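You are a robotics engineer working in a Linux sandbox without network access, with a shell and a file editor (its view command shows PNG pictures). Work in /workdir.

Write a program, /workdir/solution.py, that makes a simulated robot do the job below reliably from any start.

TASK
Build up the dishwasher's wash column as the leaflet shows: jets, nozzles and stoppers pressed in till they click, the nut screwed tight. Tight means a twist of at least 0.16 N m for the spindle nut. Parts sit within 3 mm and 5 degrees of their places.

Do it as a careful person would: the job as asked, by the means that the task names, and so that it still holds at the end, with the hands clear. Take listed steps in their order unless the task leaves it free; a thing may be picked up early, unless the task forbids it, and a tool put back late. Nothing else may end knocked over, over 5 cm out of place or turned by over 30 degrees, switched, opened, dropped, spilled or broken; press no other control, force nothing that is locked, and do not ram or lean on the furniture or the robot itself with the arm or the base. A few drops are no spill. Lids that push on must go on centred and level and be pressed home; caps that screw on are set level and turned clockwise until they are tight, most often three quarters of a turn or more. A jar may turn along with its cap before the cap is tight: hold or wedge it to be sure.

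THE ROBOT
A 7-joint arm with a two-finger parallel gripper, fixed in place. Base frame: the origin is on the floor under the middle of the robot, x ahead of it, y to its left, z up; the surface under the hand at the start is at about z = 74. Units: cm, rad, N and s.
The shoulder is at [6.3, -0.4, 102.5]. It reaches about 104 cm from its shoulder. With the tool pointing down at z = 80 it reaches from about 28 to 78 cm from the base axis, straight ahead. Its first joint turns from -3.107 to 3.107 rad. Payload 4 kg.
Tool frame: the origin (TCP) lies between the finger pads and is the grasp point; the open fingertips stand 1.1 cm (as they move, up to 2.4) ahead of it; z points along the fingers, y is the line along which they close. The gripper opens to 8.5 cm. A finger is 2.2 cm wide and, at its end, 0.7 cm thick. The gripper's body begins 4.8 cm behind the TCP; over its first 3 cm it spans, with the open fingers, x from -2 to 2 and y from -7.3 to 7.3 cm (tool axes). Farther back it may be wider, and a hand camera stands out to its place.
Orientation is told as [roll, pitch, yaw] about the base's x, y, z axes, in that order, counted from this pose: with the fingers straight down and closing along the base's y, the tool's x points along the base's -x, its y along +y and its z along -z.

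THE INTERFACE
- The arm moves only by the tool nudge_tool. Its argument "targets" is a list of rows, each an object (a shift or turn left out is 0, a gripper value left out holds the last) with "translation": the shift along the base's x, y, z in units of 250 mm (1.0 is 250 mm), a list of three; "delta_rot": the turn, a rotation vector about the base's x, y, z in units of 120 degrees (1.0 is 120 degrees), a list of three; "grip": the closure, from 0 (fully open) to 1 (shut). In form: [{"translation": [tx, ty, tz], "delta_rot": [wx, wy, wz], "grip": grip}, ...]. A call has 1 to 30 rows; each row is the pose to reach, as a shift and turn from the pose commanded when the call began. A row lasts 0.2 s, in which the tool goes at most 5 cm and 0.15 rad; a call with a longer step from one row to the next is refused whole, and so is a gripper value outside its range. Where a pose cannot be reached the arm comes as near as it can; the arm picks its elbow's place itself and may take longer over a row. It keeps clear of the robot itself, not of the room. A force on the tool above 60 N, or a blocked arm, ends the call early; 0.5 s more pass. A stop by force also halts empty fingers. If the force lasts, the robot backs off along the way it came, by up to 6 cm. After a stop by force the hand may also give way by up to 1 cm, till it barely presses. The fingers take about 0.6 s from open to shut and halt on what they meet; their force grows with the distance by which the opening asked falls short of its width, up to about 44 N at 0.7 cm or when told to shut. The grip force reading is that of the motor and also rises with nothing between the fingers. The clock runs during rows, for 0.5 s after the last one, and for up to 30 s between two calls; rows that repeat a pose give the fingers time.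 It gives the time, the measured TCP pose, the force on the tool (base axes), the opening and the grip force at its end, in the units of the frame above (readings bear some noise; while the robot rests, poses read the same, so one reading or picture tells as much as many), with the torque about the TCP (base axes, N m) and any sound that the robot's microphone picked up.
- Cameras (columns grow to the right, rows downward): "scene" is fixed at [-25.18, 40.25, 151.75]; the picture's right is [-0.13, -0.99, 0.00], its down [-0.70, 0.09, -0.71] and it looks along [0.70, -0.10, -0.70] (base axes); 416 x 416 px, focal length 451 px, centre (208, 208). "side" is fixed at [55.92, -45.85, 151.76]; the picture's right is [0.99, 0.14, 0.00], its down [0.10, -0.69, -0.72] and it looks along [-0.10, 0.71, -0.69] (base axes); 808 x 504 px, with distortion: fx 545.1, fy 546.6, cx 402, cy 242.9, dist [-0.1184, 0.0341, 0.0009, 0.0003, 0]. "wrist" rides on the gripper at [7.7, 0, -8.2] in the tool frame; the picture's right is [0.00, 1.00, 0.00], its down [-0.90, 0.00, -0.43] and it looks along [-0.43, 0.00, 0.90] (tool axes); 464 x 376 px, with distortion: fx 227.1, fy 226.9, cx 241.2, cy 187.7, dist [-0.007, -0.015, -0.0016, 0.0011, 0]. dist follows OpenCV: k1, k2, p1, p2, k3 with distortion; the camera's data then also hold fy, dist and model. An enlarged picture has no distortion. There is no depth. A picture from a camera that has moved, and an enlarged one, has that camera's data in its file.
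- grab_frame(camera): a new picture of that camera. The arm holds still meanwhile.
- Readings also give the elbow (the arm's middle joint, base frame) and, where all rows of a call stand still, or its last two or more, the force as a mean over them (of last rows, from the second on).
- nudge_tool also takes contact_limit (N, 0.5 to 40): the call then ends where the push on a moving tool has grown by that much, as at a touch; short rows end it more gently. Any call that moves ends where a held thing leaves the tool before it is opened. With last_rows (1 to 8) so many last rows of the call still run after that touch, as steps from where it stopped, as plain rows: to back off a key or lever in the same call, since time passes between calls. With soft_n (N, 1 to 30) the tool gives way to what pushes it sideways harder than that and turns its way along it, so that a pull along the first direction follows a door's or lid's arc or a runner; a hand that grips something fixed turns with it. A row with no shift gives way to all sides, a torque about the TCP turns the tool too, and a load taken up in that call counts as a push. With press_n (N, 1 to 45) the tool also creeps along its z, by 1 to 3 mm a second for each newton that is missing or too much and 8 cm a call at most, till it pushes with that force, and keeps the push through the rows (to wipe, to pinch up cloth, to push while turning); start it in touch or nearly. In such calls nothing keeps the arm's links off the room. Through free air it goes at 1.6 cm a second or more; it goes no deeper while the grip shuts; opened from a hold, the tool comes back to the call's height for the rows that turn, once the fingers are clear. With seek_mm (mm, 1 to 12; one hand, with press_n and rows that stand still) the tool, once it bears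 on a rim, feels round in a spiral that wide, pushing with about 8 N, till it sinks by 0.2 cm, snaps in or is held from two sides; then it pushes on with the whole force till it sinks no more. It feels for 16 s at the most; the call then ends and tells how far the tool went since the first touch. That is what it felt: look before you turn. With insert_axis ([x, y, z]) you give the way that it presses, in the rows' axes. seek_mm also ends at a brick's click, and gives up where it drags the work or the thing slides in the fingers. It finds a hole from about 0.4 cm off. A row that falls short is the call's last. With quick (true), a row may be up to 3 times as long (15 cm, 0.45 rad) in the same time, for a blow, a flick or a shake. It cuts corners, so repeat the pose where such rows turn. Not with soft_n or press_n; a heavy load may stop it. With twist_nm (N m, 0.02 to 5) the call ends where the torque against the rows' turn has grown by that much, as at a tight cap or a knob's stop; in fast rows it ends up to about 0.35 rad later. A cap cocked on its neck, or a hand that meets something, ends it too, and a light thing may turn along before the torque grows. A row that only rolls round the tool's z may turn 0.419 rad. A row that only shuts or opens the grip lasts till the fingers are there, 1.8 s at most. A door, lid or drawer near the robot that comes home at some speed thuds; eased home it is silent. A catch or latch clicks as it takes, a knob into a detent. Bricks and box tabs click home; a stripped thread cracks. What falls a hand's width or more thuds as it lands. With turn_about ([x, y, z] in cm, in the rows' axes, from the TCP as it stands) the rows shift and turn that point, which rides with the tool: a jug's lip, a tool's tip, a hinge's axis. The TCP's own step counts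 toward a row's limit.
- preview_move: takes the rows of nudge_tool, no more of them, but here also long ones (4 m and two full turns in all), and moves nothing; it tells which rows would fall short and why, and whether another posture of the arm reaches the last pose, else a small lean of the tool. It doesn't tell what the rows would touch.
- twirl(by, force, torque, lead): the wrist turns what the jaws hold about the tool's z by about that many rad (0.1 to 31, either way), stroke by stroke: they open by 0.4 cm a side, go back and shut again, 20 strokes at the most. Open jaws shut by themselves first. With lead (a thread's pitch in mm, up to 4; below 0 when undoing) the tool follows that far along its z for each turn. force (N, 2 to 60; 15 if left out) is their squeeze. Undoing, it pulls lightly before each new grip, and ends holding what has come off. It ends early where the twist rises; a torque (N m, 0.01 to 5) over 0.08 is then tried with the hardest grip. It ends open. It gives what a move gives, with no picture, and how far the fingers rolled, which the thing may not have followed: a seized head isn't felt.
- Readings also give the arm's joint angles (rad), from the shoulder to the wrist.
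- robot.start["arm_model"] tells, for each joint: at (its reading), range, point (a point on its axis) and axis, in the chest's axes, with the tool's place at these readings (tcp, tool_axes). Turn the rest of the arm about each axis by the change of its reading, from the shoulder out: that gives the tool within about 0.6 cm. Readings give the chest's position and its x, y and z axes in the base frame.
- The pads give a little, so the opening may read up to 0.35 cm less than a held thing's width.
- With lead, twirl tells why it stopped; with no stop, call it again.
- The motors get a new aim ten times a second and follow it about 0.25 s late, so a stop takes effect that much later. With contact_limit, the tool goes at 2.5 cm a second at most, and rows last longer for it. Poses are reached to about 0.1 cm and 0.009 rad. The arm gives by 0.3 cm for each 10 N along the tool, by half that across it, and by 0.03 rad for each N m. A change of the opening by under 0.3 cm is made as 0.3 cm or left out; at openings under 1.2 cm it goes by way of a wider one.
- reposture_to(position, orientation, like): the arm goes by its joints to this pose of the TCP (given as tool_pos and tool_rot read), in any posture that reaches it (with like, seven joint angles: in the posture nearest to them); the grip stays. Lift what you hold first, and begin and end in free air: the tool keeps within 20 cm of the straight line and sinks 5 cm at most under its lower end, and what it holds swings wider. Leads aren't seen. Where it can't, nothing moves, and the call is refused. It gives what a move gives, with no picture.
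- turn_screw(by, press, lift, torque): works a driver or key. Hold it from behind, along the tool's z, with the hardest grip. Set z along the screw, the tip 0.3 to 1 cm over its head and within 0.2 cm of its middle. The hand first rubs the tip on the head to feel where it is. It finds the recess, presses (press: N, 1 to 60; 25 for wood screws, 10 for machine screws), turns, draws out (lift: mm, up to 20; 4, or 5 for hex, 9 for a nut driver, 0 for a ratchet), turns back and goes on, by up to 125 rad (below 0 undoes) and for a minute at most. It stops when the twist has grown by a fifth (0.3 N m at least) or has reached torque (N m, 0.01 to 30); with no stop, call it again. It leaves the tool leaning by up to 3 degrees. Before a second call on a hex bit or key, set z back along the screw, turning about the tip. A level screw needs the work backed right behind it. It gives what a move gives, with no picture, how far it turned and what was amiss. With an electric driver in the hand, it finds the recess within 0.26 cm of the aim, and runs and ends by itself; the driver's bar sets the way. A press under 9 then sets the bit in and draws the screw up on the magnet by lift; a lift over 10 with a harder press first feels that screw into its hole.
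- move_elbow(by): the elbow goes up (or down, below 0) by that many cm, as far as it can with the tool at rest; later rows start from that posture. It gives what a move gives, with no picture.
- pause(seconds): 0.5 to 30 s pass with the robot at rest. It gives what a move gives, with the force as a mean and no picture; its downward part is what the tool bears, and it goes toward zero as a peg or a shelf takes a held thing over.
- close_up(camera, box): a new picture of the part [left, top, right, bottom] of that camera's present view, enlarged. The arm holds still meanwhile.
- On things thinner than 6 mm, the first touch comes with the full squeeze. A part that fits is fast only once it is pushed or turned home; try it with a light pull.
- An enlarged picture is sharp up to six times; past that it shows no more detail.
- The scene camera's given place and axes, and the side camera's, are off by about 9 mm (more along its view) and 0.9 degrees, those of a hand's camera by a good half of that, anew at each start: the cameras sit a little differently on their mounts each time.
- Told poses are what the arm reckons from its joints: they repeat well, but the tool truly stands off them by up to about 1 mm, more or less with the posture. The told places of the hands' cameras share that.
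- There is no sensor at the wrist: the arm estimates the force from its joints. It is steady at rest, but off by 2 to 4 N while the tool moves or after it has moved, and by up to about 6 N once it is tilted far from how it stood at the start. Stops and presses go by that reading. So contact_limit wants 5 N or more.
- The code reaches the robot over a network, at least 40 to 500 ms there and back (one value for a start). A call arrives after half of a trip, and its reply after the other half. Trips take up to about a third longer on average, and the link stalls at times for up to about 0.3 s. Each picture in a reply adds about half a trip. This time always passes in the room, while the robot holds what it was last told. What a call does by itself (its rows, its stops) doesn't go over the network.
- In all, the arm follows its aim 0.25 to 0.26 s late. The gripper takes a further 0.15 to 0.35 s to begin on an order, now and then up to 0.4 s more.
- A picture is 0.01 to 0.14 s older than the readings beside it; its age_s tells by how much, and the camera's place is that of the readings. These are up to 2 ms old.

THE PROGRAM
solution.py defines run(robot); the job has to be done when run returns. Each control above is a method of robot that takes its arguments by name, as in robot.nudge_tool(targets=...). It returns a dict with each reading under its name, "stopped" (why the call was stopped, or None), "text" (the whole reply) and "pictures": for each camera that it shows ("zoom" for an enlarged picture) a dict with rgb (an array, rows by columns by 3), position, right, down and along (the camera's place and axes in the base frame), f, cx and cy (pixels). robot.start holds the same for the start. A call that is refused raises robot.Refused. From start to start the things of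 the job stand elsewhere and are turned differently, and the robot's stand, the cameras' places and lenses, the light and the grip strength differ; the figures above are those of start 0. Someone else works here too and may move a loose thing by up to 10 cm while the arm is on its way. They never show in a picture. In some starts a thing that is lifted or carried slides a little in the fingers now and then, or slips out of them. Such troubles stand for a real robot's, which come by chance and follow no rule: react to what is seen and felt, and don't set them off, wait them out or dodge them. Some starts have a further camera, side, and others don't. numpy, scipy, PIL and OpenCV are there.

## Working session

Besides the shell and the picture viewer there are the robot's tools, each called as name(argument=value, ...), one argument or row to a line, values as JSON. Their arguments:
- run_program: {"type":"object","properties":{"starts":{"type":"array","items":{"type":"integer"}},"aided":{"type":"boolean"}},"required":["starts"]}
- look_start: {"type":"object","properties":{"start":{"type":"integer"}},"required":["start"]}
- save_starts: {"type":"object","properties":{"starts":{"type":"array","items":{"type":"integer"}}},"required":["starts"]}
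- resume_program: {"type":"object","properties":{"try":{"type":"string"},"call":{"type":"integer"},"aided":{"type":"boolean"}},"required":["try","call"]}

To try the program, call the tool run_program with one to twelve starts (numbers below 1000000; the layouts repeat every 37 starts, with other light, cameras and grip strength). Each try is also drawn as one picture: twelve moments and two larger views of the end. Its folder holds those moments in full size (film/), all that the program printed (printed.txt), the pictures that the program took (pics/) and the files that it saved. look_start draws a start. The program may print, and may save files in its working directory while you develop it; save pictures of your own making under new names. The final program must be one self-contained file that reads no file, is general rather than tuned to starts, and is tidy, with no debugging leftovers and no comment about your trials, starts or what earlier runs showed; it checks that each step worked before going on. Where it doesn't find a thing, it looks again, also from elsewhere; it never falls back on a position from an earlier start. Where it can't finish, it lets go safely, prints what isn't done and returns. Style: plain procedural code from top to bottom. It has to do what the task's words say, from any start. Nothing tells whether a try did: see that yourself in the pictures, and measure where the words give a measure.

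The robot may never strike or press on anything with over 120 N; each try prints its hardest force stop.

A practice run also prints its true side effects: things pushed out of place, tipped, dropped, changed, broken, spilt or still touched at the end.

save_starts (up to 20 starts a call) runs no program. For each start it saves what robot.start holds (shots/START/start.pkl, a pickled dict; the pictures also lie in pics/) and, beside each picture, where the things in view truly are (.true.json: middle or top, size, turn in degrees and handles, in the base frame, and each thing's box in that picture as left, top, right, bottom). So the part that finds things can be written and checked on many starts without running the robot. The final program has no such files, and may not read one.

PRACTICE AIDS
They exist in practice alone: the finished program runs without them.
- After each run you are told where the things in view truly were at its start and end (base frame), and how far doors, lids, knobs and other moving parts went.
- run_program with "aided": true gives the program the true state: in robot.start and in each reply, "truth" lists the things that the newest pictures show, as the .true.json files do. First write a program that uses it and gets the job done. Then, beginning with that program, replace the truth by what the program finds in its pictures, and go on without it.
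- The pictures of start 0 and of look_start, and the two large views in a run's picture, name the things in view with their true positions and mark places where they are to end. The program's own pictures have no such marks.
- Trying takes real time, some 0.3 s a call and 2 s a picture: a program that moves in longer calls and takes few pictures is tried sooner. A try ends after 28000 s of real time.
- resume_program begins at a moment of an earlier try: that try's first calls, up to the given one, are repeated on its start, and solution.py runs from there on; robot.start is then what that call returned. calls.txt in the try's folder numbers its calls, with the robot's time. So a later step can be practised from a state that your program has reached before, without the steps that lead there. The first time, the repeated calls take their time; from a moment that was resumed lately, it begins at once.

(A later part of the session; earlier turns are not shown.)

View /workdir/m.png

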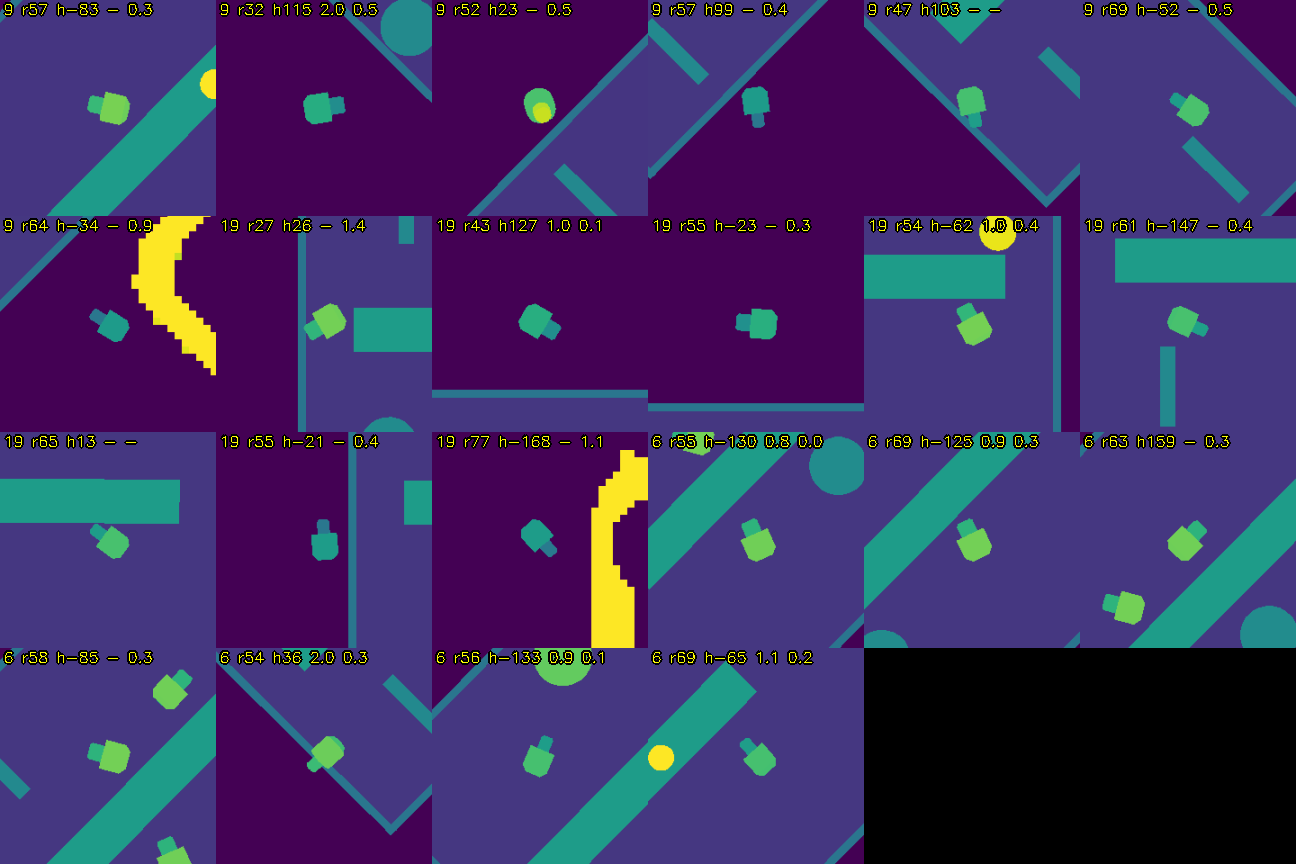

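```bash
cd /workdir/dev; grep -n -B6 -A8 twirl p4.py p3.py | cut -c1-220 | head -60; grep -h -i "twirl\|tw[0-9 ]" ../runs/00[5-8]*/out.txt | cut -c1-420 | head -12
```

```text
p4.py-35-    t = look2('nut', [59.4, 15.05, 75.2], 'nut'); b = centre_of(t) - [0, 0.14, 0]
p4.py-36-    R = side(b); over(b, R, width=5); settle(np.r_[b[:2], 77.0], R); brief('grip nut', set_width(0)); z0 = state['pos'][2] - 74.4
p4.py-37-    R2 = attitude(cyaw + np.pi / 2)
p4.py-38-    shift(6 * UP); over(cpos, R2); settle(np.r_[cpos[:2], 89 + z0], R2); shot('nut over', cpos + 11.3 * UP, 8)
p4.py-39-    brief('insert', shift(-3.0 * UP, step=0.15, contact_limit=5)); say('  bottom', state['pos'][2] - z0); fixed_shot('nut on', cpos + 11 * UP, 10)
p4.py-40-    for k in range(4):
p4.py:41:        r = act('twirl', by=6.3, force=25, torque=0.25, lead=1.5); brief('twirl'); say(r['text'].split('joint angles')[0][:0], [l for l in r['text'].split('\n') if ':' not in l[:16] ])
p4.py-42-        fixed_shot('nut %d' % k, cpos + 11 * UP, 10); tell(['wash arm', 'rinse arm', 'ring'])
p4.py-43-        if r['stopped']: break
p4.py-44-    set_width(5); shift(6 * UP); shot('done', cpos + 11 * UP, 8)
twirl t 593.3 p [47.83, 27.46, 90.28] rot [0.009, 0.005, 2.096] F [-0.4, -0.1, 0.2] T [-0.03, -0.1, 0.02] w 4.64 0.1 stop  {'mean force': [-0.24, -0.14, -0.05], 'stops so far': '1, the hardest at 63 N', 'fingers rolled': 6.301, 'strokes': 4}
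twirl t 627.8 p [47.78, 27.53, 90.06] rot [0.021, 0.007, 2.087] F [1.2, -0.3, -0.6] T [-0.09, 0.07, 0.0] w 4.56 0.0 stop  {'mean force': [0.92, -0.32, -0.52], 'stops so far': '1, the hardest at 63 N', 'fingers rolled': 6.301, 'strokes': 4}
twirl t 663.3 p [47.84, 27.46, 89.91] rot [0.019, 0.009, 2.072] F [1.3, 0.1, -0.4] T [-0.1, 0.08, 0.04] w 4.56 0.0 stop  {'mean force': [1.17, -0.28, -0.54], 'stops so far': '1, the hardest at 63 N', 'fingers rolled': 6.301, 'strokes': 4}
twirl t 698.6 p [47.8, 27.53, 89.81] rot [0.014, 0.007, 2.054] F [0.3, -0.5, -0.6] T [-0.05, -0.07, 0.13] w 4.56 0.0 stop  {'mean force': [0.25, -0.65, -0.24], 'stops so far': '1, the hardest at 63 N', 'fingers rolled': 6.301, 'strokes': 4}
```

```bash
cd /workdir/dev; cat p5.py | cut -c1-200; cat ../runs/009*/out.txt | cut -c1-460 | head -14; ls ../runs | tr '\n' ' '
```

```text
def experiment(robot):
    state['camera error'] = np.array([-0.085, -0.07, -0.963, 0.003, 0.004, -0.006])
    cpos, cyaw = np.array([47.8, 27.43, 77.0]), np.radians(-148.8)
    R = attitude(cyaw + np.pi / 2)
    def height():
        move(np.r_[cpos[:2], 94], R); v = shot('nut', cpos + 11 * UP, 7)
        best = max((fit([v], 'nut', np.r_[cpos[:2], z], np.eye(3), [0.1, 0.1, 0.3, .01, .01, .01]) for z in np.arange(86.5, 88, 0.1)), key=lambda f: f[2])
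        say('nut at', best[0], best[2]); settle(np.r_[cpos[:2], 89.6], R)
    height()
    for torque in (0.25, 0.25, 0.25, 0.25, 0.5, 1.0):
        r = act('twirl', by=6.3, force=25, torque=torque, lead=1.5); brief('twirl %.2f' % torque); say([l for l in r['text'].split('\n') if l.split(':')[0] not in ('t', 'tool_pos', 'tool_rot', 'force'
        tell(['wash arm', 'rinse arm', 'ring']); height()
nut at [47.84 27.38 87.52] 0.3706847
twirl 0.25 t 739.0 p [47.82, 27.48, 89.43] rot [0.009, -0.005, 2.094] F [1.6, 0.7, -1.5] T [-0.13, 0.08, -0.02] w 4.64 0.0 stop  {'mean force': [1.6, 0.67, -1.44], 'stops so far': '1, the hardest at 63 N', 'fingers rolled': 6.301, 'strokes': 4}
['stops so far: 1, the hardest at 63 N', 'fingers rolled: 6.301', 'strokes: 4'] None
   TRUE slip ring [47.8, 27.5, 79.4] 19.0 0
   TRUE slip ring [47.8, 27.4, 86.4] 117.0 0
   TRUE wash arm [47.8, 27.5, 81.1] 31.0 0
   TRUE rinse arm [47.8, 27.4, 85.0] 148.0 0
nut at [47.85 27.38 87.35] 0.4305538
twirl 0.25 t 784.4 p [47.8, 27.5, 89.37] rot [0.014, 0.0, -3.126] F [0.2, -1.7, -1.2] T [0.17, -0.02, 0.04] w 4.52 0.0 stop the twist at the wrist rose to the torque asked for {'mean force': [0.27, -1.78, -1.23], 'stops so far': '1, the hardest at 63 N', 'fingers rolled': 5.655, 'strokes': 5}
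['stops so far: 1, the hardest at 63 N', 'fingers rolled: 5.655', 'strokes: 5', 'stopped: the twist at the wrist rose to the torque asked for'] the twist at the wrist rose to the torque asked for
   TRUE slip ring [47.8, 27.5, 79.4] 19.0 0
   TRUE slip ring [47.8, 27.4, 86.4] 117.0 0
   TRUE wash arm [47.8, 27.5, 81.1] 31.0 0
   TRUE rinse arm [47.8, 27.4, 85.0] 148.0 0
002_start0 003_start0 004_start0 004_start12 004_start19 004_start3 004_start4 004_start6 005_start0 006_start0 007_start0 008_start0 009_start0 010_start0 010_start1 010_start13 010_start17 010_start2 010_start5 010_start7 010_start9 011_start0 011_start12 011_start19 011_start2 011_start5 011_start7 011_start8 011_start9 012_start1 012_start10 012_start11 012_start12 012_start13 012_start2 012_start3 012_start4 012_start5 012_start6 
```

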